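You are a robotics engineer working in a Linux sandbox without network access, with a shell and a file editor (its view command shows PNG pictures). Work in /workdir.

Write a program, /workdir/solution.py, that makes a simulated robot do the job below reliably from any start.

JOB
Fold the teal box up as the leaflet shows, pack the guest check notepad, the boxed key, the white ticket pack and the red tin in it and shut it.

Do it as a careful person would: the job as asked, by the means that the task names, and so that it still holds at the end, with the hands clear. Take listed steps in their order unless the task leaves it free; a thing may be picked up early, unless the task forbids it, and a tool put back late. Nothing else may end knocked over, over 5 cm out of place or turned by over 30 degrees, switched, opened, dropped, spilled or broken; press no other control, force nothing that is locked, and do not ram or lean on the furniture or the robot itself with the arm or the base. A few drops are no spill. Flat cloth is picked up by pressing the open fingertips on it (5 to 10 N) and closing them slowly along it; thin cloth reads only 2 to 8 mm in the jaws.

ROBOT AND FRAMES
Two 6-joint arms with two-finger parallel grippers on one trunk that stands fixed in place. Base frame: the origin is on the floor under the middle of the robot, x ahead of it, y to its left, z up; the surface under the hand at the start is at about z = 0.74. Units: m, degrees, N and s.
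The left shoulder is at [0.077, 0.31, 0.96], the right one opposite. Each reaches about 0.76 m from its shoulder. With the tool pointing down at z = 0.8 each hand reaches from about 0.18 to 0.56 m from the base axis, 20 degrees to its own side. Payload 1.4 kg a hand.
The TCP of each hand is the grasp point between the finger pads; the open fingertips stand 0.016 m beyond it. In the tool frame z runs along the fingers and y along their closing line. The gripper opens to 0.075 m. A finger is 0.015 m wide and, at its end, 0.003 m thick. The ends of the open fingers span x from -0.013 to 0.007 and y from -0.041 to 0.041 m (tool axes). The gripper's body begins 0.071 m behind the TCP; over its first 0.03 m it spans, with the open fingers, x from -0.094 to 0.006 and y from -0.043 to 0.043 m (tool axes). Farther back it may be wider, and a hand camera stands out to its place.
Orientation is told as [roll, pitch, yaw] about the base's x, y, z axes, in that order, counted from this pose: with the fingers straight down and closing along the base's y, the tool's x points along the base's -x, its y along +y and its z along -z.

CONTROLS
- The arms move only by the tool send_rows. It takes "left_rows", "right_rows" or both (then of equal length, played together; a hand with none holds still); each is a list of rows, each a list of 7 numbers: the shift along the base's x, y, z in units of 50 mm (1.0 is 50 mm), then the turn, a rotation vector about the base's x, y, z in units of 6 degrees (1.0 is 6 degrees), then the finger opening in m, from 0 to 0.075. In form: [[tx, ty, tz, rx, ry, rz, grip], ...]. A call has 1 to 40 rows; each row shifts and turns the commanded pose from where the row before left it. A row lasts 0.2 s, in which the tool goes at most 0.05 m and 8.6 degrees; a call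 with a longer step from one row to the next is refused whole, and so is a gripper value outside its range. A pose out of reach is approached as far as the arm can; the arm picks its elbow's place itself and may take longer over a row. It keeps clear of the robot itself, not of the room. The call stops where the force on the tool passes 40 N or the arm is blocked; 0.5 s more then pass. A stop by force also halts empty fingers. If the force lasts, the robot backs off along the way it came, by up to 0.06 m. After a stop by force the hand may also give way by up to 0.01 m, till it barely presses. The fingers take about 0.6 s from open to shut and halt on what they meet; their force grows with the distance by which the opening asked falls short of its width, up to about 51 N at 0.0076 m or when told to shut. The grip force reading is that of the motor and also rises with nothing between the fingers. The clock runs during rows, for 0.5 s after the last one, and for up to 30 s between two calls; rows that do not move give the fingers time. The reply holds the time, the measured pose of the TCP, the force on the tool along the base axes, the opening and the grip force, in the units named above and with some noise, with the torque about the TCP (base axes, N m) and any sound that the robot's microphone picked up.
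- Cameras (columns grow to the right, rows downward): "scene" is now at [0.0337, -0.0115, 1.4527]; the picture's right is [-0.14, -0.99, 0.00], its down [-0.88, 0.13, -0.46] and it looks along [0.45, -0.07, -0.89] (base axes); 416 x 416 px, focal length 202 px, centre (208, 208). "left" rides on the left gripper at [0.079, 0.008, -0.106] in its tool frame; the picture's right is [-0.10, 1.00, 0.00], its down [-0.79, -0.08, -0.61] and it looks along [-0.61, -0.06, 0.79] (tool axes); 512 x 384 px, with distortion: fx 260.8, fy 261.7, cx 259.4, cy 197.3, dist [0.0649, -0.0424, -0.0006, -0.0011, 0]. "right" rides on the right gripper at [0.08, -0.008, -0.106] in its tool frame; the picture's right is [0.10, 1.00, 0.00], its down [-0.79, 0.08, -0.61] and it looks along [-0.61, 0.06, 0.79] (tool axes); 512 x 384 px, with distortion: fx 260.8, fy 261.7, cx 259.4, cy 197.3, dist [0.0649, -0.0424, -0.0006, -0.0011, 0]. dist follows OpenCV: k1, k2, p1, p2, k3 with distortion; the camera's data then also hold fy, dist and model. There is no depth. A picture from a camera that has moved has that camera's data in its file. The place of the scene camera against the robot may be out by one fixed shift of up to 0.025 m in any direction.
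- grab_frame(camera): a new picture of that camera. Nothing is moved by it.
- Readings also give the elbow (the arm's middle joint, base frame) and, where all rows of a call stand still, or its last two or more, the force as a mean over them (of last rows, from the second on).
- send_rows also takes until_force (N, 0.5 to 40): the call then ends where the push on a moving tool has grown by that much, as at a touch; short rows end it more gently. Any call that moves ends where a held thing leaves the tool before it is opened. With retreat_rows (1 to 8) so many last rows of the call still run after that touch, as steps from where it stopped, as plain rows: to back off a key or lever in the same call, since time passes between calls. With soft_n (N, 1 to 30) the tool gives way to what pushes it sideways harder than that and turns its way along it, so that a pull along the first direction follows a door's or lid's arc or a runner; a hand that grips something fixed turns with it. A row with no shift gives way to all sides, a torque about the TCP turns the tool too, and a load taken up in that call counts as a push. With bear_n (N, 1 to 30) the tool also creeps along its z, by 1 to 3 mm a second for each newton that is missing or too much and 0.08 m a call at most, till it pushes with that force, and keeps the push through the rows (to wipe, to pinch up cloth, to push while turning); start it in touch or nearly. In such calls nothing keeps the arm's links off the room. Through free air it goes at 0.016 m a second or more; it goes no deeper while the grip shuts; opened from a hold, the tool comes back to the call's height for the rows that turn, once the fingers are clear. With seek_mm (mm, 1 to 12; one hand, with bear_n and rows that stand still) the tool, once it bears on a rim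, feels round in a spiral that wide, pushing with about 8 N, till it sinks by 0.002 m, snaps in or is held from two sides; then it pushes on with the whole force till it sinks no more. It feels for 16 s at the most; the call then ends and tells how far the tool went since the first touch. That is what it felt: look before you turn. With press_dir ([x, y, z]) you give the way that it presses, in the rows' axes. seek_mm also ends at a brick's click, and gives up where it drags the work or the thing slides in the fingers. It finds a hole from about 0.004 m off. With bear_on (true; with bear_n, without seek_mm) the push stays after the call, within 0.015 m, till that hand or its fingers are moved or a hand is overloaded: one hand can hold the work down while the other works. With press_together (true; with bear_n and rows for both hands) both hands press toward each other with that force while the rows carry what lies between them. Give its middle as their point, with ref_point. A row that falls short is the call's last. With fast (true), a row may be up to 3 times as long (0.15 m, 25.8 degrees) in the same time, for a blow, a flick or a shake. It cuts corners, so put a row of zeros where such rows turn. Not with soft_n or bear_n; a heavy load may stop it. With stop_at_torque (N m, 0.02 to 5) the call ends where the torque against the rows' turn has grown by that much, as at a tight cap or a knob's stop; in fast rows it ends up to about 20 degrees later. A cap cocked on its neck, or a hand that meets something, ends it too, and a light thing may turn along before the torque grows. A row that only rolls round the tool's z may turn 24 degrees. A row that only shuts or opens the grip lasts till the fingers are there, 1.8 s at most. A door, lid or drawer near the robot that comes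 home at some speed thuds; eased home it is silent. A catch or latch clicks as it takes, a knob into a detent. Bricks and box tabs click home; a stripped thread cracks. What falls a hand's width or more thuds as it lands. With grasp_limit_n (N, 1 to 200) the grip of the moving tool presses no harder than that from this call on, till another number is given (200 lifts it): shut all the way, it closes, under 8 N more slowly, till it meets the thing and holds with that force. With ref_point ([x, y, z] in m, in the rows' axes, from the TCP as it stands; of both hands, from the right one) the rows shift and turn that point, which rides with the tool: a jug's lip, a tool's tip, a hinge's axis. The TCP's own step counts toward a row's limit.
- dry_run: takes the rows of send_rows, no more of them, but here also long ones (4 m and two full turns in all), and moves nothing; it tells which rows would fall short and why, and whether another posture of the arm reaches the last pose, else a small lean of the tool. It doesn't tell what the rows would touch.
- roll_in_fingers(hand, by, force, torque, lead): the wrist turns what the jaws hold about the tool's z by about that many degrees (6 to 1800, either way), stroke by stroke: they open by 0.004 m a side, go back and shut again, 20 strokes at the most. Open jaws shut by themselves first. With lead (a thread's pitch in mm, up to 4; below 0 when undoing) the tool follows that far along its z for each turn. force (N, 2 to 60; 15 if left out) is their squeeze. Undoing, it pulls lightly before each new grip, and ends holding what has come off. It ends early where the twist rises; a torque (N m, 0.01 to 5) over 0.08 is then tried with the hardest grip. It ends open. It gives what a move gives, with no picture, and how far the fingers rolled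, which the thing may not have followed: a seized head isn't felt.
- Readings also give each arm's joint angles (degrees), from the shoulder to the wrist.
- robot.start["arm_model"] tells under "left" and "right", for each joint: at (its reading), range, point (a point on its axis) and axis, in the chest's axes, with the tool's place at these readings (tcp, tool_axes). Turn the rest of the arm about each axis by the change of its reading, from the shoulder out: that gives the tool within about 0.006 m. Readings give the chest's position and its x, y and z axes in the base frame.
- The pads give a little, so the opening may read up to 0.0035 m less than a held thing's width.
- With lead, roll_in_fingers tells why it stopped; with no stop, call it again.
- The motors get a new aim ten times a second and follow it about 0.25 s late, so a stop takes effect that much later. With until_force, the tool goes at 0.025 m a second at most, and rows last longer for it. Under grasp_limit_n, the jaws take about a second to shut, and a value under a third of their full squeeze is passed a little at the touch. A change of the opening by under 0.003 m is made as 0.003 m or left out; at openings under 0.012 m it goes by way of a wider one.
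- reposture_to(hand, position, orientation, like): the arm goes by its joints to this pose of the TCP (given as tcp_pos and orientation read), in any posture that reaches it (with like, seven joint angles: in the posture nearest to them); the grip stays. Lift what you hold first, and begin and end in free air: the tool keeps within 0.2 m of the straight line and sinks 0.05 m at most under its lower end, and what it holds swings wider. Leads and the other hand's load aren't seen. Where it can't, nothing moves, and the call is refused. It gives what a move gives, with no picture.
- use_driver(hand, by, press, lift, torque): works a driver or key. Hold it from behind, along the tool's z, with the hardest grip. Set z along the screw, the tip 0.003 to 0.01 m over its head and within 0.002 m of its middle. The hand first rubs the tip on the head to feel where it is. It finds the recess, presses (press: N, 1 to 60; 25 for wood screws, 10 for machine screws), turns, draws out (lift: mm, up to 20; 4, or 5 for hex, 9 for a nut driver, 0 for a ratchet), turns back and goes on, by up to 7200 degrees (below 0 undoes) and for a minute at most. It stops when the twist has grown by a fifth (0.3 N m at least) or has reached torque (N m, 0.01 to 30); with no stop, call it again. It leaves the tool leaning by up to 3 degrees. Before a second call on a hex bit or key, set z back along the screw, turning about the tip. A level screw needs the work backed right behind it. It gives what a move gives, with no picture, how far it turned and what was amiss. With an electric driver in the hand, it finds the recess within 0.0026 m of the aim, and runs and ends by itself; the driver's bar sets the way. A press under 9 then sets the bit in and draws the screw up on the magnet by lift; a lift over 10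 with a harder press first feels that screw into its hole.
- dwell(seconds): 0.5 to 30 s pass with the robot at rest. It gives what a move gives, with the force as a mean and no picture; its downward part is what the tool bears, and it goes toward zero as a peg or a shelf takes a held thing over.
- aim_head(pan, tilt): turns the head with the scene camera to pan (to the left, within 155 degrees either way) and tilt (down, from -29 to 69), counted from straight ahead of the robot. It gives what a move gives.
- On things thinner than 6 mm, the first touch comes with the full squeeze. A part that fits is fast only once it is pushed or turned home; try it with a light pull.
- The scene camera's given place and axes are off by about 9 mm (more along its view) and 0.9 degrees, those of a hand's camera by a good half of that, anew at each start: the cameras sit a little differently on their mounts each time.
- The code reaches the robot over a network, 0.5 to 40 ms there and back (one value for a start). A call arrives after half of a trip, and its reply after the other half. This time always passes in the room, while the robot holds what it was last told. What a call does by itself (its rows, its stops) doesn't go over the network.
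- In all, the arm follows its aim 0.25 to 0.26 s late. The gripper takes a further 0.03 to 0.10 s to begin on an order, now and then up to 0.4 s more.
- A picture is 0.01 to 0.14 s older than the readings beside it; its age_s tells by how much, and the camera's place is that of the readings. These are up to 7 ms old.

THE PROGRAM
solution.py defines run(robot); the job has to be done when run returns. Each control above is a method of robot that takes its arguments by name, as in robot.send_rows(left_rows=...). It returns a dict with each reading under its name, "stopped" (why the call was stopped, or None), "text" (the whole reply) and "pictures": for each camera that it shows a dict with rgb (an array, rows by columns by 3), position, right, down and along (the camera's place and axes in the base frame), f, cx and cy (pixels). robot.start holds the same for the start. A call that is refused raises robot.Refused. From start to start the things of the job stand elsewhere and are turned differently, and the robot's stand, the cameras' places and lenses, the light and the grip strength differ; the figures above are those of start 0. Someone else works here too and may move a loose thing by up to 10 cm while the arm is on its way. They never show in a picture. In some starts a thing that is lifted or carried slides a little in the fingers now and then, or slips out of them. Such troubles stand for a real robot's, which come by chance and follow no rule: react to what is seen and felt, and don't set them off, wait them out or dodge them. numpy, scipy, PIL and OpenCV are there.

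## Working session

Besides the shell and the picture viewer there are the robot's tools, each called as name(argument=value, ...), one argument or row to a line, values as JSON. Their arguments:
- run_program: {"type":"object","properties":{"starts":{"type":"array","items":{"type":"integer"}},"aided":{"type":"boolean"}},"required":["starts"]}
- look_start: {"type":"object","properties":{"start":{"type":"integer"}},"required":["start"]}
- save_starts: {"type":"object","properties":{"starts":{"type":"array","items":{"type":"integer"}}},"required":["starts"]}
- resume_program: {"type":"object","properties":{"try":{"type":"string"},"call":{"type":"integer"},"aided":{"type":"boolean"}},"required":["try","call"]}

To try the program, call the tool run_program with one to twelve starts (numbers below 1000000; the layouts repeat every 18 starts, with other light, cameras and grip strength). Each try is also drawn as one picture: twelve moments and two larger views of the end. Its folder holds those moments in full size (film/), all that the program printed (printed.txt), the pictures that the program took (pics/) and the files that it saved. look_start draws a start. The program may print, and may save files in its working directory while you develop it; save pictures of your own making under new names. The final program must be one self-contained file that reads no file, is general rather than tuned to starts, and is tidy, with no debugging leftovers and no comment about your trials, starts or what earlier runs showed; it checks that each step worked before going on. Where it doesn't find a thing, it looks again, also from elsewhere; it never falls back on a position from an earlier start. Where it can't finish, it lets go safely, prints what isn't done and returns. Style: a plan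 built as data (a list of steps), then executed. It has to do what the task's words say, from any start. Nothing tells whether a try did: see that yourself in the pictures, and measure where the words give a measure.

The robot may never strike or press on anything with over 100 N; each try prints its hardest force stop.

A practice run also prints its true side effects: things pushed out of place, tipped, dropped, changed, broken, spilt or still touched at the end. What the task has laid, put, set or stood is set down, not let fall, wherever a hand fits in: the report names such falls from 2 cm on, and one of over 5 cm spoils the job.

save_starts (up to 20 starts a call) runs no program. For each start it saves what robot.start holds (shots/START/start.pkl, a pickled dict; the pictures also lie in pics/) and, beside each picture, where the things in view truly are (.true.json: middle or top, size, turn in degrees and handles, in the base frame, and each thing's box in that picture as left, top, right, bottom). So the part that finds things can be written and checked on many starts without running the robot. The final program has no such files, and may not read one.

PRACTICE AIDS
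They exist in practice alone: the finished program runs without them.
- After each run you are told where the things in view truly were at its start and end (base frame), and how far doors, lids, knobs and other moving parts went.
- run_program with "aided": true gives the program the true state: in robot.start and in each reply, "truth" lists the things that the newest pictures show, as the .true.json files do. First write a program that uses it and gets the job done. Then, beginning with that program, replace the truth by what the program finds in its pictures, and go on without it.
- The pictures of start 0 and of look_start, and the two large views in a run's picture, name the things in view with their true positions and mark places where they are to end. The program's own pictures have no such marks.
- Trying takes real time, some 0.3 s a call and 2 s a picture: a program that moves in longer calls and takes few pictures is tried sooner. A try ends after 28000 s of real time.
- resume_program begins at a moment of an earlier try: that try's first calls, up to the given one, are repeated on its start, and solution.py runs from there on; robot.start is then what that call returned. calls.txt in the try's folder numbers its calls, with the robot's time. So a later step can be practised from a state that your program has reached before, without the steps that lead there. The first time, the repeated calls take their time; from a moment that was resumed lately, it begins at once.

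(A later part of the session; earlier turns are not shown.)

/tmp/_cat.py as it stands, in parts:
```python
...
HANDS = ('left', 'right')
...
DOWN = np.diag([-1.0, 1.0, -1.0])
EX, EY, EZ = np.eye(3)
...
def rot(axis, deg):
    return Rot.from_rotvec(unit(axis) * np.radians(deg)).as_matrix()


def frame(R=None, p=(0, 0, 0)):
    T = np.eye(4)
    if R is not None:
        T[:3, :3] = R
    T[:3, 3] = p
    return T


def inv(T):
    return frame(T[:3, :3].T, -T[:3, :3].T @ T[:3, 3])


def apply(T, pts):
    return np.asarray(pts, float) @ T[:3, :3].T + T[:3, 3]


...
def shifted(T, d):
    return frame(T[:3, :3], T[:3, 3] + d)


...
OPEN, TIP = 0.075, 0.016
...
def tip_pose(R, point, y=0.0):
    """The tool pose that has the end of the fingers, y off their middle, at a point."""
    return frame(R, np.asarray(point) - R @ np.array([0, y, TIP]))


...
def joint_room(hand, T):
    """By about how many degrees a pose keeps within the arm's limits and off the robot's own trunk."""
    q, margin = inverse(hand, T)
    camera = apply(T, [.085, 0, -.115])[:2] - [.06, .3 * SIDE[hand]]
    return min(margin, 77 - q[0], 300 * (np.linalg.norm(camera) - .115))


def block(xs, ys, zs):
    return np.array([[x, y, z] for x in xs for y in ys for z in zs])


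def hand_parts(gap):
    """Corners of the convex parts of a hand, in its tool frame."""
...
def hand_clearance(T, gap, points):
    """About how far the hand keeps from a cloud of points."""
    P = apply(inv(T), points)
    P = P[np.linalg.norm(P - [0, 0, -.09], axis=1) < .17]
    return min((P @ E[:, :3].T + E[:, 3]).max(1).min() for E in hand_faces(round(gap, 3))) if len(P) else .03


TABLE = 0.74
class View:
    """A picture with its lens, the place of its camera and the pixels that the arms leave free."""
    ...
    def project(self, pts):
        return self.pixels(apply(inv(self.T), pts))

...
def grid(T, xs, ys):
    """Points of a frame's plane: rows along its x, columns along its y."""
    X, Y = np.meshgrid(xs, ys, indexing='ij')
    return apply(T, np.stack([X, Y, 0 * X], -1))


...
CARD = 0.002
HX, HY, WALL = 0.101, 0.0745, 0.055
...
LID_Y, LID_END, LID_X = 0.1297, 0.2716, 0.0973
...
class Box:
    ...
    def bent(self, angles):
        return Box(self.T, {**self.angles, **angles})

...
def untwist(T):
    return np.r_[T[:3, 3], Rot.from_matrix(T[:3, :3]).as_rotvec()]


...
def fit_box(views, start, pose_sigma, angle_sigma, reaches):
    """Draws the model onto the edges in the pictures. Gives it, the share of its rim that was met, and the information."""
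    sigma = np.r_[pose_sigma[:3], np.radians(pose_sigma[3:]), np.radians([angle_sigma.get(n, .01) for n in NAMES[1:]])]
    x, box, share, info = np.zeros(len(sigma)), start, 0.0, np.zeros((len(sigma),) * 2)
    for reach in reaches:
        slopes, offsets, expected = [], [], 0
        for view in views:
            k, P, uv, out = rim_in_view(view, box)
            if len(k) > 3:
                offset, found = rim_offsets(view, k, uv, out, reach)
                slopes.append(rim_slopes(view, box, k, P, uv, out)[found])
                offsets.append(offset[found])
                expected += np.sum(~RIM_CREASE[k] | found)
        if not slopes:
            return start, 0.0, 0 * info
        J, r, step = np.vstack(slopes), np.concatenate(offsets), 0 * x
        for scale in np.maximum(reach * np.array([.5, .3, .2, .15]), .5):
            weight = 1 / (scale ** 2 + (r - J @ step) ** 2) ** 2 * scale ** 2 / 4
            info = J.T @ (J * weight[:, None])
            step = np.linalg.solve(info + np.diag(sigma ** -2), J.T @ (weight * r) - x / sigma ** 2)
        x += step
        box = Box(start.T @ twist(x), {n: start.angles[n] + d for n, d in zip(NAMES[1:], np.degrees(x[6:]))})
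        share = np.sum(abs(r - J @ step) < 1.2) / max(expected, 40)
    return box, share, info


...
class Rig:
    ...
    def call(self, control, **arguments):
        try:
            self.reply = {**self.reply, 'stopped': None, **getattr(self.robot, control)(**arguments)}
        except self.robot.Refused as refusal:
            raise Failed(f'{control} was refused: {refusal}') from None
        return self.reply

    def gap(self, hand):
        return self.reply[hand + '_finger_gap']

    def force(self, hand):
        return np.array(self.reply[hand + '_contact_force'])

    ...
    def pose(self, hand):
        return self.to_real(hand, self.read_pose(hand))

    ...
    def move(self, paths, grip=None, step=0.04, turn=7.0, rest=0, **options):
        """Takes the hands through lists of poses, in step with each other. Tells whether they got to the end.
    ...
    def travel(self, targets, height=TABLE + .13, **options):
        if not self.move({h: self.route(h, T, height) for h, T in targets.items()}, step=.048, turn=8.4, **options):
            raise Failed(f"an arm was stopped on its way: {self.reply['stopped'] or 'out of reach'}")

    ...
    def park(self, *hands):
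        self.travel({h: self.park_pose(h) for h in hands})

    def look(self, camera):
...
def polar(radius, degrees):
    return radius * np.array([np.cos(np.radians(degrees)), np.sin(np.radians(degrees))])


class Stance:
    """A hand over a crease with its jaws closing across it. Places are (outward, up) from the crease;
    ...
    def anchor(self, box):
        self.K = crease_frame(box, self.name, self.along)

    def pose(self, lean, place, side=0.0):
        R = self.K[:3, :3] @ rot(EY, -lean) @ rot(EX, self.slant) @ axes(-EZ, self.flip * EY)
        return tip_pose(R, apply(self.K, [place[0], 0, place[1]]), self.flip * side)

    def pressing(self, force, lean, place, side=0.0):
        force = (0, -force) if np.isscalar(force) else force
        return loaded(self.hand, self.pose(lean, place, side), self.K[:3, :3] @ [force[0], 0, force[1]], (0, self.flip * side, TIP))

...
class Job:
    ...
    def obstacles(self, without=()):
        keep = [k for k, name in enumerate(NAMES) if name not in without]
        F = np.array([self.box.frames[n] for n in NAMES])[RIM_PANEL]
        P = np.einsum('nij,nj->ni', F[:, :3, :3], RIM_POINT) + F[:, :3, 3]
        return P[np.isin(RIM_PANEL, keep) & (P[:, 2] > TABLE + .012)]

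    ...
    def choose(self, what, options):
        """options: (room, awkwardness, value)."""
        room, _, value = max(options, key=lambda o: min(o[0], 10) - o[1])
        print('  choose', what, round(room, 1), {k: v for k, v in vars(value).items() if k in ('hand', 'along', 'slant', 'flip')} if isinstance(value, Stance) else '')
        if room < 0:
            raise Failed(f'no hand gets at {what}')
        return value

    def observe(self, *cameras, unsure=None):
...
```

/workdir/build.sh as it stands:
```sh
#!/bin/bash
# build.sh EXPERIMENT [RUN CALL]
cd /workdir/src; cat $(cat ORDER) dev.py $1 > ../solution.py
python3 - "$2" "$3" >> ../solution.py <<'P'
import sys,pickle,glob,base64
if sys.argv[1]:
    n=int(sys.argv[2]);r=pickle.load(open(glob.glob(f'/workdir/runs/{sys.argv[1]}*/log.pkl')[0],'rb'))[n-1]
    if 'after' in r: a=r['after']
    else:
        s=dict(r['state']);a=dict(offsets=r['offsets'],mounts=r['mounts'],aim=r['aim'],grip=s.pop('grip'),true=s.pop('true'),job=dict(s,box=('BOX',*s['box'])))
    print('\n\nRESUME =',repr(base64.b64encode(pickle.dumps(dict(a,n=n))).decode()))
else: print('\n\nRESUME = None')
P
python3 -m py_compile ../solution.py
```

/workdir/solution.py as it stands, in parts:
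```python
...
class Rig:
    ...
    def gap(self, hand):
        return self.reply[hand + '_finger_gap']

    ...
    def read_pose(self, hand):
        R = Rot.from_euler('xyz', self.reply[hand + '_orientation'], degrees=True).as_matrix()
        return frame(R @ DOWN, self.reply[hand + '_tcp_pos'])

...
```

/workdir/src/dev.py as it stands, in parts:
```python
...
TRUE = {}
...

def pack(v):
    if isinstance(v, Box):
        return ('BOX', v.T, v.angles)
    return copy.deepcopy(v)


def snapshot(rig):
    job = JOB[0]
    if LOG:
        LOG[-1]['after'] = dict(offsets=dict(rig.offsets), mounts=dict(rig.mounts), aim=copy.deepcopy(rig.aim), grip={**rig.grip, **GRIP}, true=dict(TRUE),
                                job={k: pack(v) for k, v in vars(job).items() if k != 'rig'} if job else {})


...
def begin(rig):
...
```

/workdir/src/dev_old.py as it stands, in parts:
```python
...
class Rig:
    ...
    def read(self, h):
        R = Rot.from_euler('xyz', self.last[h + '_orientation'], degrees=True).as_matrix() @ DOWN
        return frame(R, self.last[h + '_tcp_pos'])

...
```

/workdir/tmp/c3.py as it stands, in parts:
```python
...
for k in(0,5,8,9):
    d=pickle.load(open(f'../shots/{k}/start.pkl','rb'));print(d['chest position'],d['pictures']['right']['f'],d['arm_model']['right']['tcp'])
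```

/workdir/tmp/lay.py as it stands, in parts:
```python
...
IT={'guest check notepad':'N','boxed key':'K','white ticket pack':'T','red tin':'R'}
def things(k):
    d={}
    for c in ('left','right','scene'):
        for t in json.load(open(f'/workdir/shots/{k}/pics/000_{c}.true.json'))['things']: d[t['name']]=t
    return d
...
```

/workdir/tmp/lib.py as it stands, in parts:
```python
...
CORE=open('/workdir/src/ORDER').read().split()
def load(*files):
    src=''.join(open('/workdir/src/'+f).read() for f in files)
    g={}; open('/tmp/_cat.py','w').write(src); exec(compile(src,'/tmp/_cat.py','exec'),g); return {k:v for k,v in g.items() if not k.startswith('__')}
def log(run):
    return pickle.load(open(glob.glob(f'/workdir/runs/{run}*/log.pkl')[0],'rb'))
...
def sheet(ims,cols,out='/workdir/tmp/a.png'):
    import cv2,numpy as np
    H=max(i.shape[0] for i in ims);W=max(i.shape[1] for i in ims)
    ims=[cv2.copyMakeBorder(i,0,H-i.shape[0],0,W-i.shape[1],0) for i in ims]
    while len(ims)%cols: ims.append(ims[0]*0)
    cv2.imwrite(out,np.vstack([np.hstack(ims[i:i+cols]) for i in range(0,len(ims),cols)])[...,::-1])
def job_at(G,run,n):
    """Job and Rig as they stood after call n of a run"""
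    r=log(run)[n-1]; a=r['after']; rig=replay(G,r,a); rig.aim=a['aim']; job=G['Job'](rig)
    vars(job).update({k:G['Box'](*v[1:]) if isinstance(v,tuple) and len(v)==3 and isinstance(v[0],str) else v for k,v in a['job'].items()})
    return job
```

resume_program(
  try="044_start0",
  call=355,
  aided=true,
)

```text
start 0: the program ran to its end; ended at 627 s after 32 calls; force stops 0; side effects: none; picture: runs/045_start0/film.png
truly, at the start (base frame, m): teal box middle [0.442, -0.293, 0.741], turned -3.0 degrees; guest check notepad middle [0.525, 0.176, 0.748], turned 109.0 degrees; teal box inside top [0.442, -0.292, 0.742], turned -3.0 degrees; boxed key middle [0.41, 0.143, 0.748], turned -101.0 degrees; white ticket pack middle [0.635, 0.149, 0.748], turned 20.0 degrees; red tin middle [0.408, 0.257, 0.748], turned 173.0 degrees; teal box left back ear middle [0.318, -0.186, 0.741], turned to 0.0 degrees (shut 90.0, open 0.0); teal box left lid wing middle [0.332, -0.084, 0.741], turned to 0.0 degrees (shut 90.0, open 0.0); teal box left side middle [0.313, -0.288, 0.741], turned to 0.0 degrees (shut 90.0, open 0.0); teal box back wall middle [0.446, -0.191, 0.741], turned to -0.0 degrees (shut 90.0, open 0.0); teal box lid middle [0.451, -0.093, 0.741], turned to 0.0 degrees (shut 90.0, open 0.0); teal box left front ear middle [0.309, -0.389, 0.741], turned to -0.0 degrees (shut 90.0, open 0.0); teal box lid flap middle [0.455, 0.001, 0.741], turned to -0.0 degrees (shut 90.0, open 0.0); teal box front wall middle [0.437, -0.396, 0.741], turned to -0.0 degrees (shut 90.0, open 0.0); teal box right back ear middle [0.575, -0.198, 0.741], turned to 0.0 degrees (shut 90.0, open 0.0); teal box right lid wing middle [0.57, -0.095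, 0.741], turned to 0.0 degrees (shut 90.0, open 0.0)
truly, at the end (base frame, m): teal box middle [0.417, -0.382, 0.741], turned 24.0 degrees; guest check notepad middle [0.525, 0.176, 0.748], turned 109.0 degrees; teal box inside top [0.417, -0.381, 0.742], turned 24.0 degrees; boxed key middle [0.41, 0.143, 0.748], turned -101.0 degrees; white ticket pack middle [0.635, 0.149, 0.748], turned 20.0 degrees; red tin middle [0.408, 0.257, 0.748], turned 173.0 degrees; teal box left side middle [0.324, -0.423, 0.769], turned to 89.2 degrees (shut 90.0, open 0.0); teal box left back ear middle [0.322, -0.344, 0.769], turned to 87.5 degrees (shut 90.0, open 0.0); teal box left front ear middle [0.38, -0.477, 0.769], turned to 89.6 degrees (shut 90.0, open 0.0); teal box wall top middle [0.446, -0.449, 0.796], turned to 88.2 degrees (shut 90.0, open 0.0); teal box inner wall middle [0.445, -0.446, 0.769], turned to 91.1 degrees (shut 90.0, open 0.0); teal box front wall middle [0.447, -0.451, 0.769], turned to 89.5 degrees (shut 90.0, open 0.0); teal box back wall middle [0.378, -0.293, 0.756], turned to 33.0 degrees (shut 90.0, open 0.0); teal box left lid wing middle [0.259, -0.262, 0.829], turned to 91.4 degrees (shut 90.0, open 0.0); teal box right back ear middle [0.454, -0.285, 0.769], turned to 85.4 degrees (shut 90.0, open 0.0); teal box lid middle [0.345, -0.216, 0.809], turned to -1.0 degrees (shut 90.0, open 0.0)
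truly, parts that move: teal box left back ear turns from 90 (shut) to 0 (open) degrees: 0 at the start, 0 to 89.5 on the way, 87.5 at the end; teal box left lid wing turns from 90 (shut) to 0 (open) degrees: 0 at the start, 0 to 91.5 on the way, 91.4 at the end; teal box left side turns from 90 (shut) to 0 (open) degrees: 0 at the start, 0 to 91.4 on the way, 89.2 at the end; teal box back wall turns from 90 (shut) to 0 (open) degrees: -0 at the start, -1 to 88.2 on the way, 33 at the end; teal box lid turns from 90 (shut) to 0 (open) degrees: 0 at the start, -1 to 3.9 on the way, -1 at the end; teal box left front ear turns from 90 (shut) to 0 (open) degrees: -0 at the start, -0 to 89.6 on the way, 89.6 at the end; teal box lid flap turns from 90 (shut) to 0 (open) degrees: -0 at the start, -0 to 92.9 on the way, 92.9 at the end; teal box front wall turns from 90 (shut) to 0 (open) degrees: -0 at the start, -0 to 89.7 on the way, 89.5 at the end
   #358 front heel 0 [-14  32  11  32] lean -0.5 gap 25.1 0.0 F [0 0 0] 0.0  [0.419, -0.381]
   #360 front heel 5 [-15  24  10  24] lean -0.9 gap 25.1 0.5 F [-1 -1  8] -0.0  [0.419, -0.381]
   #362 front heel 10 [-15  23  10  23] lean -0.8 gap 25.1 0.7 F [ 1 -1 13] -0.0  [0.419, -0.381]
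   #364 front heel 15 [-16  22  10  21] lean -1.4 gap 25.1 0.7 F [ 0 -3 17] -0.1 top:78 [0.419, -0.381]
   #366 front heel 25 [-18  18   8  17] lean -2.3 gap 25.1 0.7 F [ 1 -3 27] -0.1 top:88 inner:92 [0.419, -0.381]
   #368 front heel 0 [-17  28   8  28] lean -1.1 gap 25.1 0.2 F [0 0 0] 0.0 top:88 inner:91 [0.419, -0.381]
  see #371 [ 0.421 -0.382] 23.2 share 0.62 err [0 2 0 0] top:77/88 inner:105/91 side+:93/89
   #375 side- gripped [ 0 37  2 37] lean -0.5 gap 1.2 50.4 F [0 0 0] -0.1  [0.417, -0.381]
   #377 side- waited [ 0 37  2 37] lean -0.5 gap 1.2 50.8 F [ 1 -1  1] 0.0  [0.417, -0.381]
   #379 side- lifted [ 2 55  3 55] lean -0.9 gap 1.2 51.0 F [ 0  1 -1] -0.0  [0.416, -0.381]
   #381 side- waited [ 2 55  3 55] lean -0.9 gap 1.2 50.9 F [ 0  1 -1] -0.1  [0.416, -0.381]
   #383 side- down [ 1 38  2 38] lean -1.1 gap 1.2 51.7 F [ 0 -1  1] -0.0  [0.417, -0.382]
  see #387 [ 0.42  -0.384] 23.3 share 0.68 err [ 0  0  0 -1] side+:93/89
```

```bash
cd /workdir
cat > tmp/x.py <<'E'
import sys; sys.path.insert(0,'tmp')
from lib import *
import json
G=load(*CORE); globals().update(G)
from lay import things, IT
ims=[]
for k in (0,1,2,4,7,8,10,12,15):
    st=pickle.load(open(f'shots/{k}/start.pkl','rb'))
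    v=View(st['pictures']['scene'])
    uv=v.project(grid(frame(None,[0,0,.75]),np.arange(.80,.15,-.002),np.arange(.40,-.16,-.002)))
    im=np.ascontiguousarray(cv2.remap(v.rgb,uv[...,0].astype('f4'),uv[...,1].astype('f4'),cv2.INTER_CUBIC)); cv2.putText(im,str(k),(3,14),0,.5,(255,0,255),2)
    ims.append(im)
sheet(ims,5)
E
python3 tmp/x.py
```

```text
(no output)
```

View /workdir/tmp/a.png

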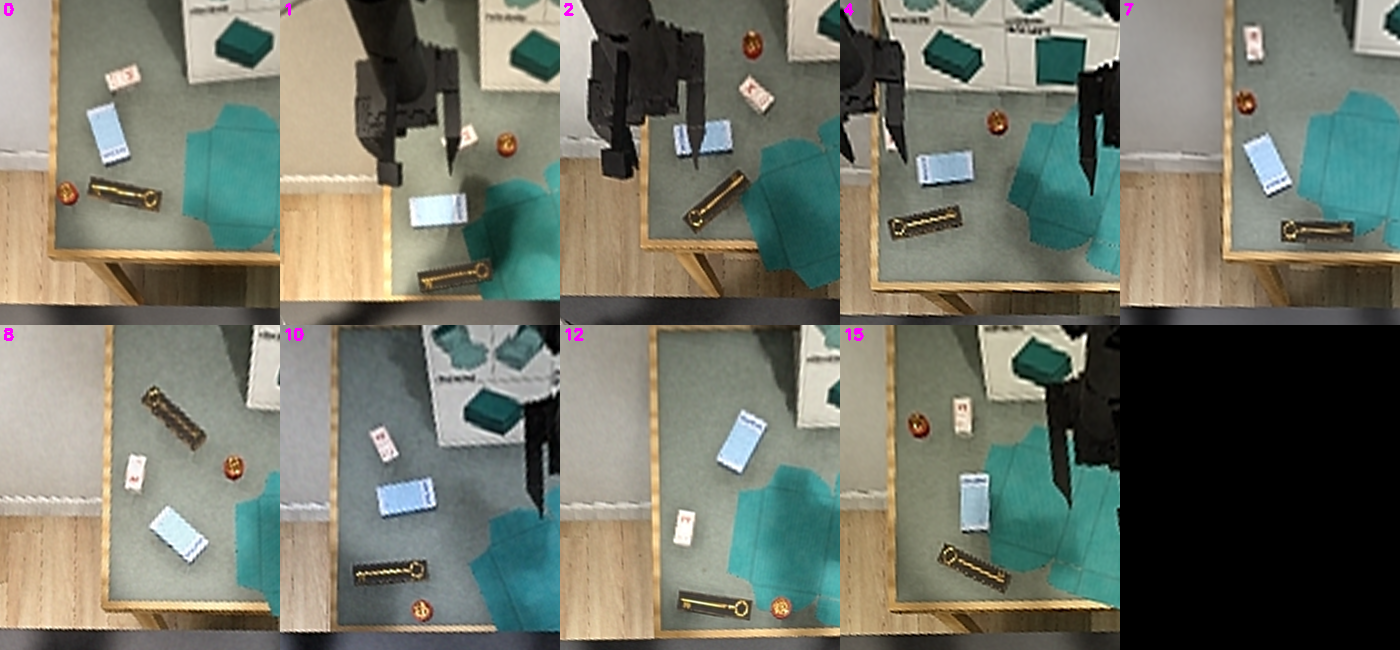

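```bash
cd /workdir; cat > tmp/x.py <<'E'
import sys; sys.path.insert(0,'tmp')
from lay import *
for k in range(18):
    d=things(k); o=''
    others=[]
    for n,t in d.items():
        if n.startswith('teal') or n in IT or 'centre' not in t or 'size' not in t: continue
        c=apply(frame(rot(EZ,t['yaw']),t['centre']),block(*[(-s/2,s/2) for s in t['size'][:2]],(0,)))
        if 'leaflet' in n: o+=f" | {n} x {c[:,0].min():.2f}..{c[:,0].max():.2f} y {c[:,1].min():.2f}..{c[:,1].max():.2f} top {t['foot_top_z'][1]:.2f}"
        elif t['foot_top_z'][1]>.7: others.append((round(c[:,1].max(),2),round(c[:,0].min(),2),round(c[:,0].max(),2),round(t['foot_top_z'][1]-.74,3),n[:18]))
    print(k,d['teal box']['centre'][:2],o,[tuple(float(v) if not isinstance(v,str) else v for v in x) for x in sorted(others)[::-1][:2]],'maxh',max([x[3] for x in others]+[0]))
E
python3 tmp/x.py
```

```text
0 [0.442, -0.293]  [] maxh 0
1 [0.343, -0.285]  [] maxh 0
2 [0.429, -0.271]  [] maxh 0
3 [0.401, -0.252]  [] maxh 0
4 [0.395, -0.255]  [] maxh 0
5 [0.424, -0.185]  [] maxh 0
6 [0.387, -0.209]  [] maxh 0
7 [0.447, -0.277]  [] maxh 0
8 [0.376, -0.389]  [] maxh 0
9 [0.486, -0.332]  [] maxh 0
10 [0.37, -0.303]  [] maxh 0
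11 [0.461, -0.283]  [] maxh 0
12 [0.342, -0.277]  [] maxh 0
13 [0.405, -0.343]  | leaflet x 0.54..0.78 y -0.37..0.06 top 1.00 [] maxh 0
14 [0.384, -0.247]  [] maxh 0
15 [0.387, -0.188]  [] maxh 0
16 [0.43, -0.277]  [] maxh 0
17 [0.402, -0.272]  [] maxh 0
```

```bash
cd /workdir; cat > src/e17.py <<'E'

THICK = .016
THINGS = {'boxed key': (.146, .038), 'guest check notepad': (.108, .054), 'red tin': (.04, .04), 'white ticket pack': (.064, .032)}
SLOTS = {'boxed key': (0, .036, CARD), 'guest check notepad': (.026, -.021, CARD), 'red tin': (-.056, -.021, CARD),
         'white ticket pack': (.026, -.021, CARD + THICK)}


def thing_points(name, T):
    length, width = THINGS[name]
    return apply(T, block(np.linspace(-.5, .5, int(length / .01) + 2) * length, np.linspace(-.5, .5, 4) * width, (THICK,)))


def locate(job, name):
    job.rig.look('scene')
    t = TRUE[name]
    job.things[name] = job.shift @ frame(rot(EZ, t['yaw'] + 90 * (t['size'][1] > t['size'][0])), [*t['centre'][:2], t['centre'][2] - THICK / 2])
    return job.things[name]


def grips(name):
    length, width = THINGS[name]
    spare = max(length / 2 - .022, 0)
    for slant, along, spin in itertools.product((0, 10, -10, 20, -20, 30, 38, 44), {0, -spare / 2, spare / 2},
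                                                range(0, 360, 30 if length == width else 180)):
        R = rot(EZ, spin) @ rot(EY, -slant) @ DOWN
        yield abs(slant) / 5 + 200 * abs(along), tip_pose(R, [along, 0, .002 + .007 * np.sin(np.radians(abs(slant)))])


def around(job, name):
    return np.vstack([job.obstacles()] + [thing_points(n, T) for n, T in job.things.items() if n != name])


def room_at(job, hand, T, gap, points, lift):
    joints = min(joint_room(hand, shifted(T, z * EZ)) for z in (0, lift))
    if joints < 0:
        return joints - 100
    body = apply(T, np.vstack(hand_parts(gap)[8:]))[:, 2].min() - TABLE
    return min(joints, 1000 * body, *(1000 * hand_clearance(shifted(T, z * EZ), gap, points) + 4 for z in (0, .03, .06)))


def transfers(job, name, start, goals, hands, lift):
    points, width = around(job, name), THINGS[name][1]
    for hand, (cost, G) in itertools.product(hands, grips(name)):
        first = room_at(job, hand, start @ G, min(width + .024, OPEN), points, lift)
        for extra, goal in goals if first > 0 else ():
            yield min(first, room_at(job, hand, goal @ G, width + .006, points, lift)), cost + extra, (hand, G, goal)


def carry(job, name, hand, G, goal, height):
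    rig, width = job.rig, THINGS[name][1]
    T = job.things[name] @ G
    rig.travel({hand: shifted(T, .06 * EZ)}, grip={hand: min(width + .024, OPEN)}, height=TABLE + .19, rest=2)
    rig.look(hand)
    rig.move({hand: [shifted(T, .012 * EZ), shifted(T, -.002 * EZ)]}, step=.025, rest=2)
    print('  at', (apply(inv(job.things[name]) @ rig.pose(hand), [0, 0, TIP]) * 1000).round(), rig.force(hand))
    rig.move({}, grip={hand: 0}, grasp_limit_n=25, rest=2)
    print('  gap', rig.gap(hand))
    T = goal @ G
    rig.travel({hand: shifted(T, .075 * EZ)}, height=height, rest=2)
    rig.look(hand)
    rig.move({hand: [shifted(T, .012 * EZ), shifted(T, -.003 * EZ)]}, step=.02, rest=2)
    print('  down', (apply(inv(goal) @ rig.pose(hand), [0, 0, TIP]) * 1000).round(), rig.force(hand))
    rig.move({}, grip={hand: rig.gap(hand) + .008}, rest=1)
    rig.move({hand: [shifted(T, z * EZ) for z in (.02, .09)]}, step=.03, rest=2)
    rig.look(hand)
    locate(job, name)
    print('  off by', (untwist(inv(goal) @ job.things[name]) * [1000, 1000, 1000, 57, 57, 57]).round())


def pack(job, name):
    rig = job.rig
    turns = range(0, 360, 30 if name == 'red tin' else 180)
    slots = [(0, job.box.T @ frame(rot(EZ, turn), SLOTS[name])) for turn in turns]
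    for _ in range(2):
        start = locate(job, name)
        best = max(transfers(job, name, start, slots, HANDS, .16), key=lambda o: min(o[0], 10) - o[1], default=(-1,))
        if best[0] > 3:
            print(name, 'direct', best[:2], best[2][0])
            carry(job, name, *best[2], TABLE + .19)
            return rig.park(best[2][0])
        spots = [(abs(turn) / 30, frame(rot(EZ, turn), [.38, -.01, TABLE])) for turn in range(-90, 91, 30)]
        spots = [(cost, Q @ frame(rot(EZ, half))) for cost, Q in spots for half in (0, 180)
                 if any(o[0] > 8 and o[1] < 3 for o in transfers(job, name, Q, slots, HANDS, .16))]
        best = max(transfers(job, name, start, spots, HANDS, .04), key=lambda o: min(o[0], 10) - o[1], default=(-1,))
        print(name, 'relay', best[:2], len(spots))
        carry(job, name, *best[2], TABLE + .05)
        rig.park(best[2][0])


def main(rig):
    job = self = begin(rig)
    rig.park('right')
    job.things = {}
    for name in THINGS:
        locate(job, name)
    for name in THINGS:
        pack(job, name)
    job.observe('scene')
E
sed -i 's/def pack(v)/def packed(v)/; s/{k: pack(v) for/{k: packed(v) for/' src/dev.py; ./build.sh e17.py 045 387
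```

```text
(no output)
```

resume_program(
  try="045_start0",
  call=387,
  aided=true,
)

```text
start 0: the program ran to its end; ended at 652 s after 19 calls; force stops 0; side effects: none; picture: runs/046_start0/film.png
truly, at the start (base frame, m): teal box middle [0.442, -0.293, 0.741], turned -3.0 degrees; guest check notepad middle [0.525, 0.176, 0.748], turned 109.0 degrees; teal box inside top [0.442, -0.292, 0.742], turned -3.0 degrees; boxed key middle [0.41, 0.143, 0.748], turned -101.0 degrees; white ticket pack middle [0.635, 0.149, 0.748], turned 20.0 degrees; red tin middle [0.408, 0.257, 0.748], turned 173.0 degrees; teal box left back ear middle [0.318, -0.186, 0.741], turned to 0.0 degrees (shut 90.0, open 0.0); teal box left lid wing middle [0.332, -0.084, 0.741], turned to 0.0 degrees (shut 90.0, open 0.0); teal box left side middle [0.313, -0.288, 0.741], turned to 0.0 degrees (shut 90.0, open 0.0); teal box back wall middle [0.446, -0.191, 0.741], turned to -0.0 degrees (shut 90.0, open 0.0); teal box lid middle [0.451, -0.093, 0.741], turned to 0.0 degrees (shut 90.0, open 0.0); teal box left front ear middle [0.309, -0.389, 0.741], turned to -0.0 degrees (shut 90.0, open 0.0); teal box lid flap middle [0.455, 0.001, 0.741], turned to -0.0 degrees (shut 90.0, open 0.0); teal box front wall middle [0.437, -0.396, 0.741], turned to -0.0 degrees (shut 90.0, open 0.0); teal box right back ear middle [0.575, -0.198, 0.741], turned to 0.0 degrees (shut 90.0, open 0.0); teal box right lid wing middle [0.57, -0.095, 0.741], turned to 0.0 degrees (shut 90.0, open 0.0)
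truly, at the end (base frame, m): teal box middle [0.419, -0.383, 0.741], turned 24.0 degrees; guest check notepad middle [0.525, 0.176, 0.748], turned 109.0 degrees; teal box inside top [0.419, -0.382, 0.742], turned 24.0 degrees; boxed key middle [0.403, -0.35, 0.75], turned -157.0 degrees; white ticket pack middle [0.635, 0.149, 0.748], turned 20.0 degrees; red tin middle [0.408, 0.257, 0.748], turned 173.0 degrees; teal box left side middle [0.327, -0.424, 0.769], turned to 89.2 degrees (shut 90.0, open 0.0); teal box left lid wing middle [0.261, -0.264, 0.828], turned to 91.4 degrees (shut 90.0, open 0.0); teal box left back ear middle [0.324, -0.345, 0.769], turned to 87.5 degrees (shut 90.0, open 0.0); teal box wall top middle [0.449, -0.45, 0.796], turned to 88.2 degrees (shut 90.0, open 0.0); teal box inner wall middle [0.447, -0.447, 0.769], turned to 91.1 degrees (shut 90.0, open 0.0); teal box front wall middle [0.449, -0.452, 0.769], turned to 89.5 degrees (shut 90.0, open 0.0); teal box lid flap middle [0.328, -0.175, 0.865], turned to 92.9 degrees (shut 90.0, open 0.0); teal box lid middle [0.346, -0.217, 0.808], turned to -1.2 degrees (shut 90.0, open 0.0); teal box back wall middle [0.38, -0.294, 0.756], turned to 33.0 degrees (shut 90.0, open 0.0); short divider middle [0.366, -0.625, 0.755], turned -90.0 degrees
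truly, parts that move: teal box left back ear turns from 90 (shut) to 0 (open) degrees: 0 at the start, 0 to 87.5 on the way, 87.5 at the end; teal box left lid wing turns from 90 (shut) to 0 (open) degrees: 0 at the start, 0 to 91.5 on the way, 91.4 at the end; teal box left side turns from 90 (shut) to 0 (open) degrees: 0 at the start, 0 to 89.3 on the way, 89.2 at the end; teal box back wall turns from 90 (shut) to 0 (open) degrees: -0 at the start, -0 to 34.2 on the way, 33 at the end; teal box lid turns from 90 (shut) to 0 (open) degrees: 0 at the start, -1.2 to 0 on the way, -1.2 at the end; teal box left front ear turns from 90 (shut) to 0 (open) degrees: -0 at the start, -0 to -0 on the way, -0 at the end; teal box lid flap turns from 90 (shut) to 0 (open) degrees: -0 at the start, -0 to 92.9 on the way, 92.9 at the end; teal box front wall turns from 90 (shut) to 0 (open) degrees: -0 at the start, -0 to 89.7 on the way, 89.5 at the end
boxed key direct (np.float64(16.472978719117684), 6.0) right
  at [-1. -0.  9.] [-0.9 -0.5  3.3]
  gap 0.0375
  down [ 2. -1.  4.] [ 0.6 -0.3  3.5]
  off by [ 0.  1.  0. -0. -0. -0.]
guest check notepad relay (-1,) 0
Traceback (most recent call last):
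  File "solution.py", line 1213, in main
    pack(job, name)
    ~~~~^^^^^^^^^^^
  File "solution.py", line 1202, in pack
    carry(job, name, *best[2], TABLE + .05)
                      ~~~~^^^
IndexError: tuple index out of range
```

```bash
cd /workdir; sed -i "s/(0, .036, CARD)/(0, .040, CARD)/; s/-.021, CARD/-.017, CARD/g; s/o\[0\] > 8 and o\[1\] < 3/o[0] > 5 and o[1] < 3/" src/e17.py; cat > tmp/x.py <<'E'
import sys; sys.path.insert(0,'tmp')
from lib import *
G=load(*CORE,'e17.py'); globals().update(G)
L=log('046'); job=job_at(G,'046',len(L))
job.things['boxed key']=job.box.T@frame(None,SLOTS['boxed key'])
for name in list(THINGS)[1:]:
    slots=[(0, job.box.T @ frame(rot(EZ, turn), SLOTS[name])) for turn in range(0, 360, 30 if name == 'red tin' else 180)]
    for turn in range(-90,91,30):
        Q=frame(rot(EZ, turn), [.38, -.01, TABLE])
        b=max(transfers(job,name,Q,slots,HANDS,.16),key=lambda o: min(o[0], 10) - o[1], default=(-1,0))
        print(name,turn,np.round(b[:2],1),end=' | ')
    job.things[name]=slots[0][1]; print()
E
time python3 tmp/x.py
```

```text
guest check notepad -90 [7.7 0. ] | guest check notepad -60 [7.7 0. ] | guest check notepad -30 [7.7 0. ] | guest check notepad 0 [7.4 0. ] | guest check notepad 30 [7.3 2. ] | guest check notepad 60 [7.3 2. ] | guest check notepad 90 [7.7 0. ] | 
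red tin -90 [13.8  0. ] | red tin -60 [13.8  0. ] | red tin -30 [11.6  0. ] | red tin 0 [12.4  0. ] | red tin 30 [12.4  0. ] | red tin 60 [12.4  0. ] | red tin 90 [12.4  0. ] | 
white ticket pack -90 [8.2 0. ] | white ticket pack -60 [9.2 0. ] | white ticket pack -30 [9.2 0. ] | white ticket pack 0 [8.4 1. ] | white ticket pack 30 [9.2 2. ] | white ticket pack 60 [9.2 2. ] | white ticket pack 90 [8.2 0. ] | 
real	0m5.537s
user	0m5.665s
sys	0m0.052s
```

```bash
cd /workdir; cat > src/e18.py <<'E'


def on_lid(back, lid, radius, down=0.0, flap=90):
    """(outward, up) from the front crease: a spot on the lid's outside, or so far down the flap's."""
    way = 180 - back - lid
    spot = np.array([-2 * HY, 0]) + polar(LID_Y - HY, 180 - back) + polar(radius, way)
    return spot + (polar(down, way - flap) + polar(CARD / 2, way - flap + 90) if down else polar(CARD / 2, way + 90))


def shut(job):
    rig, hand = job.rig, 'right'
    length = LID_END - LID_Y
    back = job.box.angles['back']
    way = [(45, 5, .125, 15), (60, 15, .12, 15), (75, 30, .115, 10), (82, 50, .112, 0), (85, 62, .112, -12), (86, 68, .112, -20)]
    first = on_lid(back, 0, length) + (-.015, -.015)

    def poses(s):
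        return [s.pose(15, first + (0, z), -OPEN / 2) for z in (.06, 0)] + [s.pose(lean, on_lid(b, l, r), -OPEN / 2) for b, l, r, lean in way]

    s = job.choose('lid', [(min(joint_room(hand, T) for T in poses(s)), abs(slant) / 5, s) for flip in (1, -1) for slant in (0, 15, -15)
                           for s in [Stance(job.box, 'front', hand, 0, slant, flip)]])
    path = poses(s)
    rig.travel({hand: path[0]}, grip={hand: OPEN}, height=TABLE + .19)
    for k, T in enumerate(path[1:]):
        rig.move({hand: [T]}, step=.015, rest=1)
        job.trace(s, f'push {k}')
    job.box = job.box.bent({'back': 86, 'lid': 68})
    job.observe(hand, unsure={'back': 4, 'lid': 5})
    s.anchor(job.box)
    for lid, flap, down in ((68, 104, .024), (74, 104, .024), (78, 100, .02)):
        inner, outer = on_lid(87, lid, .112), on_lid(87, lid, length, down, flap)
        gap, lean = np.linalg.norm(outer - inner), np.degrees(np.arctan2(*(outer - inner)[::-1]))
        rig.move({hand: [s.pose(lean, (inner + outer) / 2)]}, grip={hand: gap}, step=.005, rest=2, grasp_limit_n=200)
        job.trace(s, f'tuck {lid}')
    rig.move({hand: [s.pose(0, on_lid(88, 78, .112), -gap / 2)]}, step=.005, rest=1)
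    job.trace(s, 'upright')
    rig.move({hand: [s.pose(8, on_lid(88, 80, .112), -.01)]}, grip={hand: .02}, step=.005, rest=1)
    job.trace(s, 'narrow')
    for force in (0, 5, 15):
        rig.move({hand: [s.pressing(force, 0, on_lid(90, 90, .12), -.01)]}, step=.008, rest=2)
        job.trace(s, f'press {force}')
    rig.call('dwell', seconds=20)
    rig.move({hand: [s.pose(0, on_lid(90, 90, .12) + (0, z), -.01) for z in (0, .01, .08)]}, step=.01, rest=2)
    job.trace(s, 'off')
    rig.park(hand)
    rig.call('dwell', seconds=10)
    job.box = job.box.bent({'back': 90, 'lid': 90})
    job.observe('scene', unsure={'lid': 10})


def main(rig):
    job = self = begin(rig)
    for name in list(THINGS)[1:]:
        pack(job, name)
    job.observe('scene')
    shut(job)
E
./build.sh "e17.py e18.py" 046 406; python3 -c "
import pickle;print(len(pickle.load(open('runs/046_start0/log.pkl','rb'))))"
```

```text
406
```

resume_program(
  try="046_start0",
  call=406,
  aided=true,
)

```text
start 0: the program ran to its end; ended at 652 s after 1 calls; force stops 0; side effects: none; picture: runs/047_start0/film.png
truly, at the start (base frame, m): teal box middle [0.442, -0.293, 0.741], turned -3.0 degrees; guest check notepad middle [0.525, 0.176, 0.748], turned 109.0 degrees; teal box inside top [0.442, -0.292, 0.742], turned -3.0 degrees; boxed key middle [0.41, 0.143, 0.748], turned -101.0 degrees; white ticket pack middle [0.635, 0.149, 0.748], turned 20.0 degrees; red tin middle [0.408, 0.257, 0.748], turned 173.0 degrees; teal box left back ear middle [0.318, -0.186, 0.741], turned to 0.0 degrees (shut 90.0, open 0.0); teal box left lid wing middle [0.332, -0.084, 0.741], turned to 0.0 degrees (shut 90.0, open 0.0); teal box left side middle [0.313, -0.288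, 0.741], turned to 0.0 degrees (shut 90.0, open 0.0); teal box back wall middle [0.446, -0.191, 0.741], turned to -0.0 degrees (shut 90.0, open 0.0); teal box lid middle [0.451, -0.093, 0.741], turned to 0.0 degrees (shut 90.0, open 0.0); teal box left front ear middle [0.309, -0.389, 0.741], turned to -0.0 degrees (shut 90.0, open 0.0); teal box lid flap middle [0.455, 0.001, 0.741], turned to -0.0 degrees (shut 90.0, open 0.0); teal box front wall middle [0.437, -0.396, 0.741], turned to -0.0 degrees (shut 90.0, open 0.0); teal box right back ear middle [0.575, -0.198, 0.741], turned to 0.0 degrees (shut 90.0, open 0.0); teal box right lid wing middle [0.57, -0.095, 0.741], turned to 0.0 degrees (shut 90.0, open 0.0)
truly, at the end (base frame, m): teal box middle [0.419, -0.383, 0.741], turned 24.0 degrees; guest check notepad middle [0.525, 0.176, 0.748], turned 109.0 degrees; teal box inside top [0.419, -0.382, 0.742], turned 24.0 degrees; boxed key middle [0.403, -0.35, 0.75], turned -157.0 degrees; white ticket pack middle [0.635, 0.149, 0.748], turned 20.0 degrees; red tin middle [0.408, 0.257, 0.748], turned 173.0 degrees; teal box left side middle [0.327, -0.424, 0.769], turned to 89.2 degrees (shut 90.0, open 0.0); teal box left lid wing middle [0.261, -0.264, 0.828], turned to 91.4 degrees (shut 90.0, open 0.0); teal box left back ear middle [0.324, -0.345, 0.769], turned to 87.5 degrees (shut 90.0, open 0.0); teal box wall top middle [0.449, -0.45, 0.796], turned to 88.2 degrees (shut 90.0, open 0.0); teal box inner wall middle [0.447, -0.447, 0.769], turned to 91.1 degrees (shut 90.0, open 0.0); teal box front wall middle [0.449, -0.452, 0.769], turned to 89.5 degrees (shut 90.0, open 0.0); teal box lid flap middle [0.328, -0.175, 0.865], turned to 92.9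 degrees (shut 90.0, open 0.0); teal box lid middle [0.346, -0.217, 0.808], turned to -1.2 degrees (shut 90.0, open 0.0); teal box back wall middle [0.38, -0.294, 0.756], turned to 33.0 degrees (shut 90.0, open 0.0); short divider middle [0.366, -0.625, 0.755], turned -90.0 degrees
truly, parts that move: teal box left back ear turns from 90 (shut) to 0 (open) degrees: 0 at the start, 0 to 87.5 on the way, 87.5 at the end; teal box left lid wing turns from 90 (shut) to 0 (open) degrees: 0 at the start, 0 to 91.4 on the way, 91.4 at the end; teal box left side turns from 90 (shut) to 0 (open) degrees: 0 at the start, 0 to 89.2 on the way, 89.2 at the end; teal box back wall turns from 90 (shut) to 0 (open) degrees: -0 at the start, -0 to 33 on the way, 33 at the end; teal box lid turns from 90 (shut) to 0 (open) degrees: 0 at the start, -1.2 to 0 on the way, -1.2 at the end; teal box left front ear turns from 90 (shut) to 0 (open) degrees: -0 at the start, -0 to 89.6 on the way, 89.6 at the end; teal box lid flap turns from 90 (shut) to 0 (open) degrees: -0 at the start, -0 to 92.9 on the way, 92.9 at the end; teal box front wall turns from 90 (shut) to 0 (open) degrees: -0 at the start, -0 to 89.5 on the way, 89.5 at the end
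guest check notepad relay (-1,) 0
Traceback (most recent call last):
  File "solution.py", line 1268, in main
    pack(job, name)
    ~~~~^^^^^^^^^^^
  File "solution.py", line 1202, in pack
    carry(job, name, *best[2], TABLE + .05)
                      ~~~~^^^
IndexError: tuple index out of range
```

```bash
cd /workdir; sed -i "s/o\[0\] > 5 and o\[1\] < 3/o[0] > 1.5 and o[1] < 3/; s/if best\[0\] > 3:/if best[0] > 1.5:/" src/e17.py; cat > tmp/mock.py <<'E'
"""Runs solution.py against a stand-in robot that only follows rows (no physics): mock.py RUN CALL"""
import sys,os; sys.path.insert(0,'/workdir/tmp')
from lib import *
import numpy as np
from scipy.spatial.transform import Rotation as Rot
L=log(sys.argv[1])[:int(sys.argv[2])]
g={}; exec(compile(open('/workdir/solution.py').read(),'solution.py','exec'),g)
class Mock:
    class Refused(Exception): pass
    def __init__(s):
        s.start=s.r={k:v for k,v in L[-1].items() if k not in('after','args','truth','pictures')}; s.pics={}; s.truth=list(L[-1]['after']['true'].values())
        for r in L: s.pics.update(r.get('pictures') or {})
        st=pickle.load(open('/workdir/shots/0/start.pkl','rb'))['pictures']; s.pics={**st,**s.pics}
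        s.aim=dict(L[-1]['after']['aim'])
    def reply(s,**k): return {**s.r,'text':'','stopped':None,**k}
    def send_rows(s,**kw):
        for h in ('left','right'):
            for row in kw.get(h+'_rows',[]):
                assert np.linalg.norm(row[:3])<=1.0001 and np.linalg.norm(row[3:6])*6<=8.6 and 0<=row[6]<=.075,row
                T=s.aim[h]; s.aim[h]=T=g['frame'](Rot.from_rotvec(np.array(row[3:6])*6,degrees=True).as_matrix()@T[:3,:3],T[:3,3]+np.array(row[:3])*.05)
                s.r[h+'_tcp_pos']=T[:3,3]; s.r[h+'_orientation']=Rot.from_matrix(T[:3,:3]@g['DOWN']).as_euler('xyz',degrees=True); s.r[h+'_finger_gap']=max(row[6],.001)
        return s.reply()
    def grab_frame(s,camera): return s.reply(pictures={camera:s.pics[camera]},truth=s.truth)
    def dwell(s,**k): return s.reply()
    aim_head=dwell
os.chdir('/tmp'); g['run'](Mock())
E
./build.sh "e17.py e18.py" 046 406; python3 tmp/mock.py 046 406 | cut -c1-150 | grep -v -E "^  (at|gap|down|off)|#" | head -20
```

```text
guest check notepad relay (np.float64(11.247171751770857), 0.0) 14
guest check notepad relay (np.float64(11.247171751770857), 0.0) 14
red tin relay (np.float64(25.05267357469401), 0.0) 14
red tin relay (np.float64(25.05267357469401), 0.0) 14
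white ticket pack relay (np.float64(15.625758721386497), 8.8) 14
white ticket pack relay (np.float64(15.625758721386497), 8.8) 14
  choose lid 19.4 {'hand': 'right', 'along': 0, 'slant': 15, 'flip': -1}
```

resume_program(
  try="046_start0",
  call=406,
  aided=true,
)

```text
start 0: the program ran to its end; ended at 844 s after 117 calls; force stops 0; side effects: none; picture: runs/048_start0/film.png
truly, at the start (base frame, m): teal box middle [0.442, -0.293, 0.741], turned -3.0 degrees; guest check notepad middle [0.525, 0.176, 0.748], turned 109.0 degrees; teal box inside top [0.442, -0.292, 0.742], turned -3.0 degrees; boxed key middle [0.41, 0.143, 0.748], turned -101.0 degrees; white ticket pack middle [0.635, 0.149, 0.748], turned 20.0 degrees; red tin middle [0.408, 0.257, 0.748], turned 173.0 degrees; teal box left back ear middle [0.318, -0.186, 0.741], turned to 0.0 degrees (shut 90.0, open 0.0); teal box left lid wing middle [0.332, -0.084, 0.741], turned to 0.0 degrees (shut 90.0, open 0.0); teal box left side middle [0.313, -0.288, 0.741], turned to 0.0 degrees (shut 90.0, open 0.0); teal box back wall middle [0.446, -0.191, 0.741], turned to -0.0 degrees (shut 90.0, open 0.0); teal box lid middle [0.451, -0.093, 0.741], turned to 0.0 degrees (shut 90.0, open 0.0); teal box left front ear middle [0.309, -0.389, 0.741], turned to -0.0 degrees (shut 90.0, open 0.0); teal box lid flap middle [0.455, 0.001, 0.741], turned to -0.0 degrees (shut 90.0, open 0.0); teal box front wall middle [0.437, -0.396, 0.741], turned to -0.0 degrees (shut 90.0, open 0.0); teal box right back ear middle [0.575, -0.198, 0.741], turned to 0.0 degrees (shut 90.0, open 0.0); teal box right lid wing middle [0.57, -0.095, 0.741], turned to 0.0 degrees (shut 90.0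, open 0.0)
truly, at the end (base frame, m): teal box middle [0.432, -0.414, 0.741], turned 25.0 degrees; guest check notepad middle [0.416, 0.02, 0.748], turned 90.0 degrees; white ticket pack middle [0.444, -0.39, 0.75], turned 115.0 degrees; teal box left lid wing middle [0.339, -0.446, 0.828], turned to 89.7 degrees (shut 90.0, open 0.0); teal box lid flap middle [0.448, -0.449, 0.867], turned to 102.0 degrees (shut 90.0, open 0.0); teal box lid middle [0.421, -0.39, 0.842], turned to 56.2 degrees (shut 90.0, open 0.0); teal box left side middle [0.34, -0.457, 0.769], turned to 89.2 degrees (shut 90.0, open 0.0); teal box left back ear middle [0.336, -0.379, 0.769], turned to 89.2 degrees (shut 90.0, open 0.0); teal box back wall middle [0.4, -0.344, 0.768], turned to 83.3 degrees (shut 90.0, open 0.0); teal box wall top middle [0.463, -0.48, 0.796], turned to 88.1 degrees (shut 90.0, open 0.0); teal box inner wall middle [0.461, -0.478, 0.769], turned to 91.2 degrees (shut 90.0, open 0.0); teal box front wall middle [0.464, -0.482, 0.769], turned to 89.5 degrees (shut 90.0, open 0.0); short divider middle [0.366, -0.625, 0.755], turned -90.0 degrees; short divider middle [0.4, -0.625, 0.755], turned -90.0 degrees; divider rest middle [0.4, -0.625, 0.746], turned -90.0 degrees; long divider middle [0.434, -0.625, 0.755], turned -90.0 degrees
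truly, parts that move: teal box left back ear turns from 90 (shut) to 0 (open) degrees: 0 at the start, 0 to 89.5 on the way, 89.2 at the end; teal box left lid wing turns from 90 (shut) to 0 (open) degrees: 0 at the start, 0 to 91.4 on the way, 89.7 at the end; teal box left side turns from 90 (shut) to 0 (open) degrees: 0 at the start, 0 to 89.2 on the way, 89.2 at the end; teal box back wall turns from 90 (shut) to 0 (open) degrees: -0 at the start, -0 to 90.4 on the way, 83.3 at the end; teal box lid turns from 90 (shut) to 0 (open) degrees: 0 at the start, -1.2 to 90.8 on the way, 56.2 at the end; teal box left front ear turns from 90 (shut) to 0 (open) degrees: -0 at the start, -0 to 89.6 on the way, 89.6 at the end; teal box lid flap turns from 90 (shut) to 0 (open) degrees: -0 at the start, -0 to 148.8 on the way, 102 at the end; teal box front wall turns from 90 (shut) to 0 (open) degrees: -0 at the start, -0 to 89.5 on the way, 89.5 at the end
  down [ 3.  2. 22.] [-3.1  1.7  6.9]
  off by [  1.  20.   7.  -0.  -0. -32.]
white ticket pack direct (np.float64(9.023565894286548), 2.0) right
  at [ 0. -3. 12.] [-0.8  0.   6.5]
  gap 0.031
  down [0. 0. 1.] [ 0.6 -0.7  0.3]
  off by [  4.   1. -16.  -0.  -0.   2.]
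  see #485 [ 0.422 -0.385] 23.8 share 0.68 err [1 0 0 0] side+:94/89
  choose lid 19.4 {'hand': 'right', 'along': 0, 'slant': 15, 'flip': -1}
   #488 front push 0 [-333   92 -260  110] lean 14.2 gap 75.0 0.1 F [ 0 -2  1] 0.0  [0.419, -0.383]
   #490 front push 1 [-273  131 -200  149] lean 14.1 gap 75.0 0.4 F [0 0 0] 0.0 back:48 [0.421, -0.388]
   #492 front push 2 [-211  161 -139  180] lean 14.5 gap 75.0 0.1 F [ 0 -1 -1] 0.0 back:66 lid:3 back ear+:88 [0.422, -0.388]
   #494 front push 3 [-139  163  -65  175] lean 9.1 gap 75.0 0.1 F [-1  1  0] -0.0 back:88 lid:6 back ear+:90 [0.422, -0.388]
   #496 front push 4 [-89 140 -14 138] lean -1.4 gap 75.0 0.1 F [1 2 0] 0.0 back:90 lid:33 back ear+:90 [0.422, -0.389]
   #498 front push 5 [-65 119   8 102] lean -13.1 gap 75.0 0.1 F [-4 -3  0] 0.0 back:90 lid:51 back ear+:90 [0.422, -0.389]
   #500 front push 6 [-57 108  13  81] lean -21.2 gap 75.0 0.2 F [-2  0  0] -0.0 back:90 lid:60 back ear+:90 [0.422, -0.389]
  see #501 [ 0.428 -0.384] 22.5 share 0.35 err [7 5 0 0] back:86/90 lid:68/60 back ear+:85/90
   #503 front tuck 68 [-50 101 -17  89] lean -19.9 gap 35.0 0.0 F [2 1 1] 0.0 lid:65 flap:126 [0.426, -0.399]
   #505 front tuck 74 [-46  94 -15  79] lean -25.4 gap 35.0 1.0 F [-1  0  0] -0.1 back:88 lid:72 flap:126 [0.426, -0.399]
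   #507 front tuck 78 [-45  85 -14  71] lean -23.2 gap 34.4 1.1 F [-3 -2  1] 0.1 back:88 lid:77 flap:128 [0.426, -0.399]
   #509 front upright [-53 100 -16  98] lean -3.3 gap 36.9 14.0 F [ 1 -1  8] 0.8 back:86 lid:69 flap:125 [0.426, -0.399]
   #511 front narrow [-78 101 -46 101] lean -0.2 gap 31.6 51.6 F [-1 -1 16] 1.4 back:88 lid:91 flap:148 [0.422, -0.389]
   #513 front press 0 [-65  91 -33  87] lean -7.7 gap 31.6 51.1 F [ 0 -2 18] 1.6 back:88 lid:91 flap:149 [0.424, -0.393]
   #515 front press 5 [-65  90 -34  86] lean -8.0 gap 31.6 50.9 F [ 1 -2 21] 1.8 back:88 lid:91 flap:149 [0.424, -0.393]
   #517 front press 15 [-66  86 -35  81] lean -9.2 gap 31.6 51.1 F [ 5 -2 31] 2.3 back:88 lid:91 flap:149 [0.424, -0.393]
   #520 front off [-35 138 -15 137] lean -1.6 gap 19.8 0.5 F [-1  0  0] 0.1 back:83 lid:56 flap:114 [0.432, -0.414]
  see #523 [ 0.44  -0.421] 26.5 share 0.35 err [ 4 -6  0  2] back:91/83 lid:89/56 flap:93/102
```

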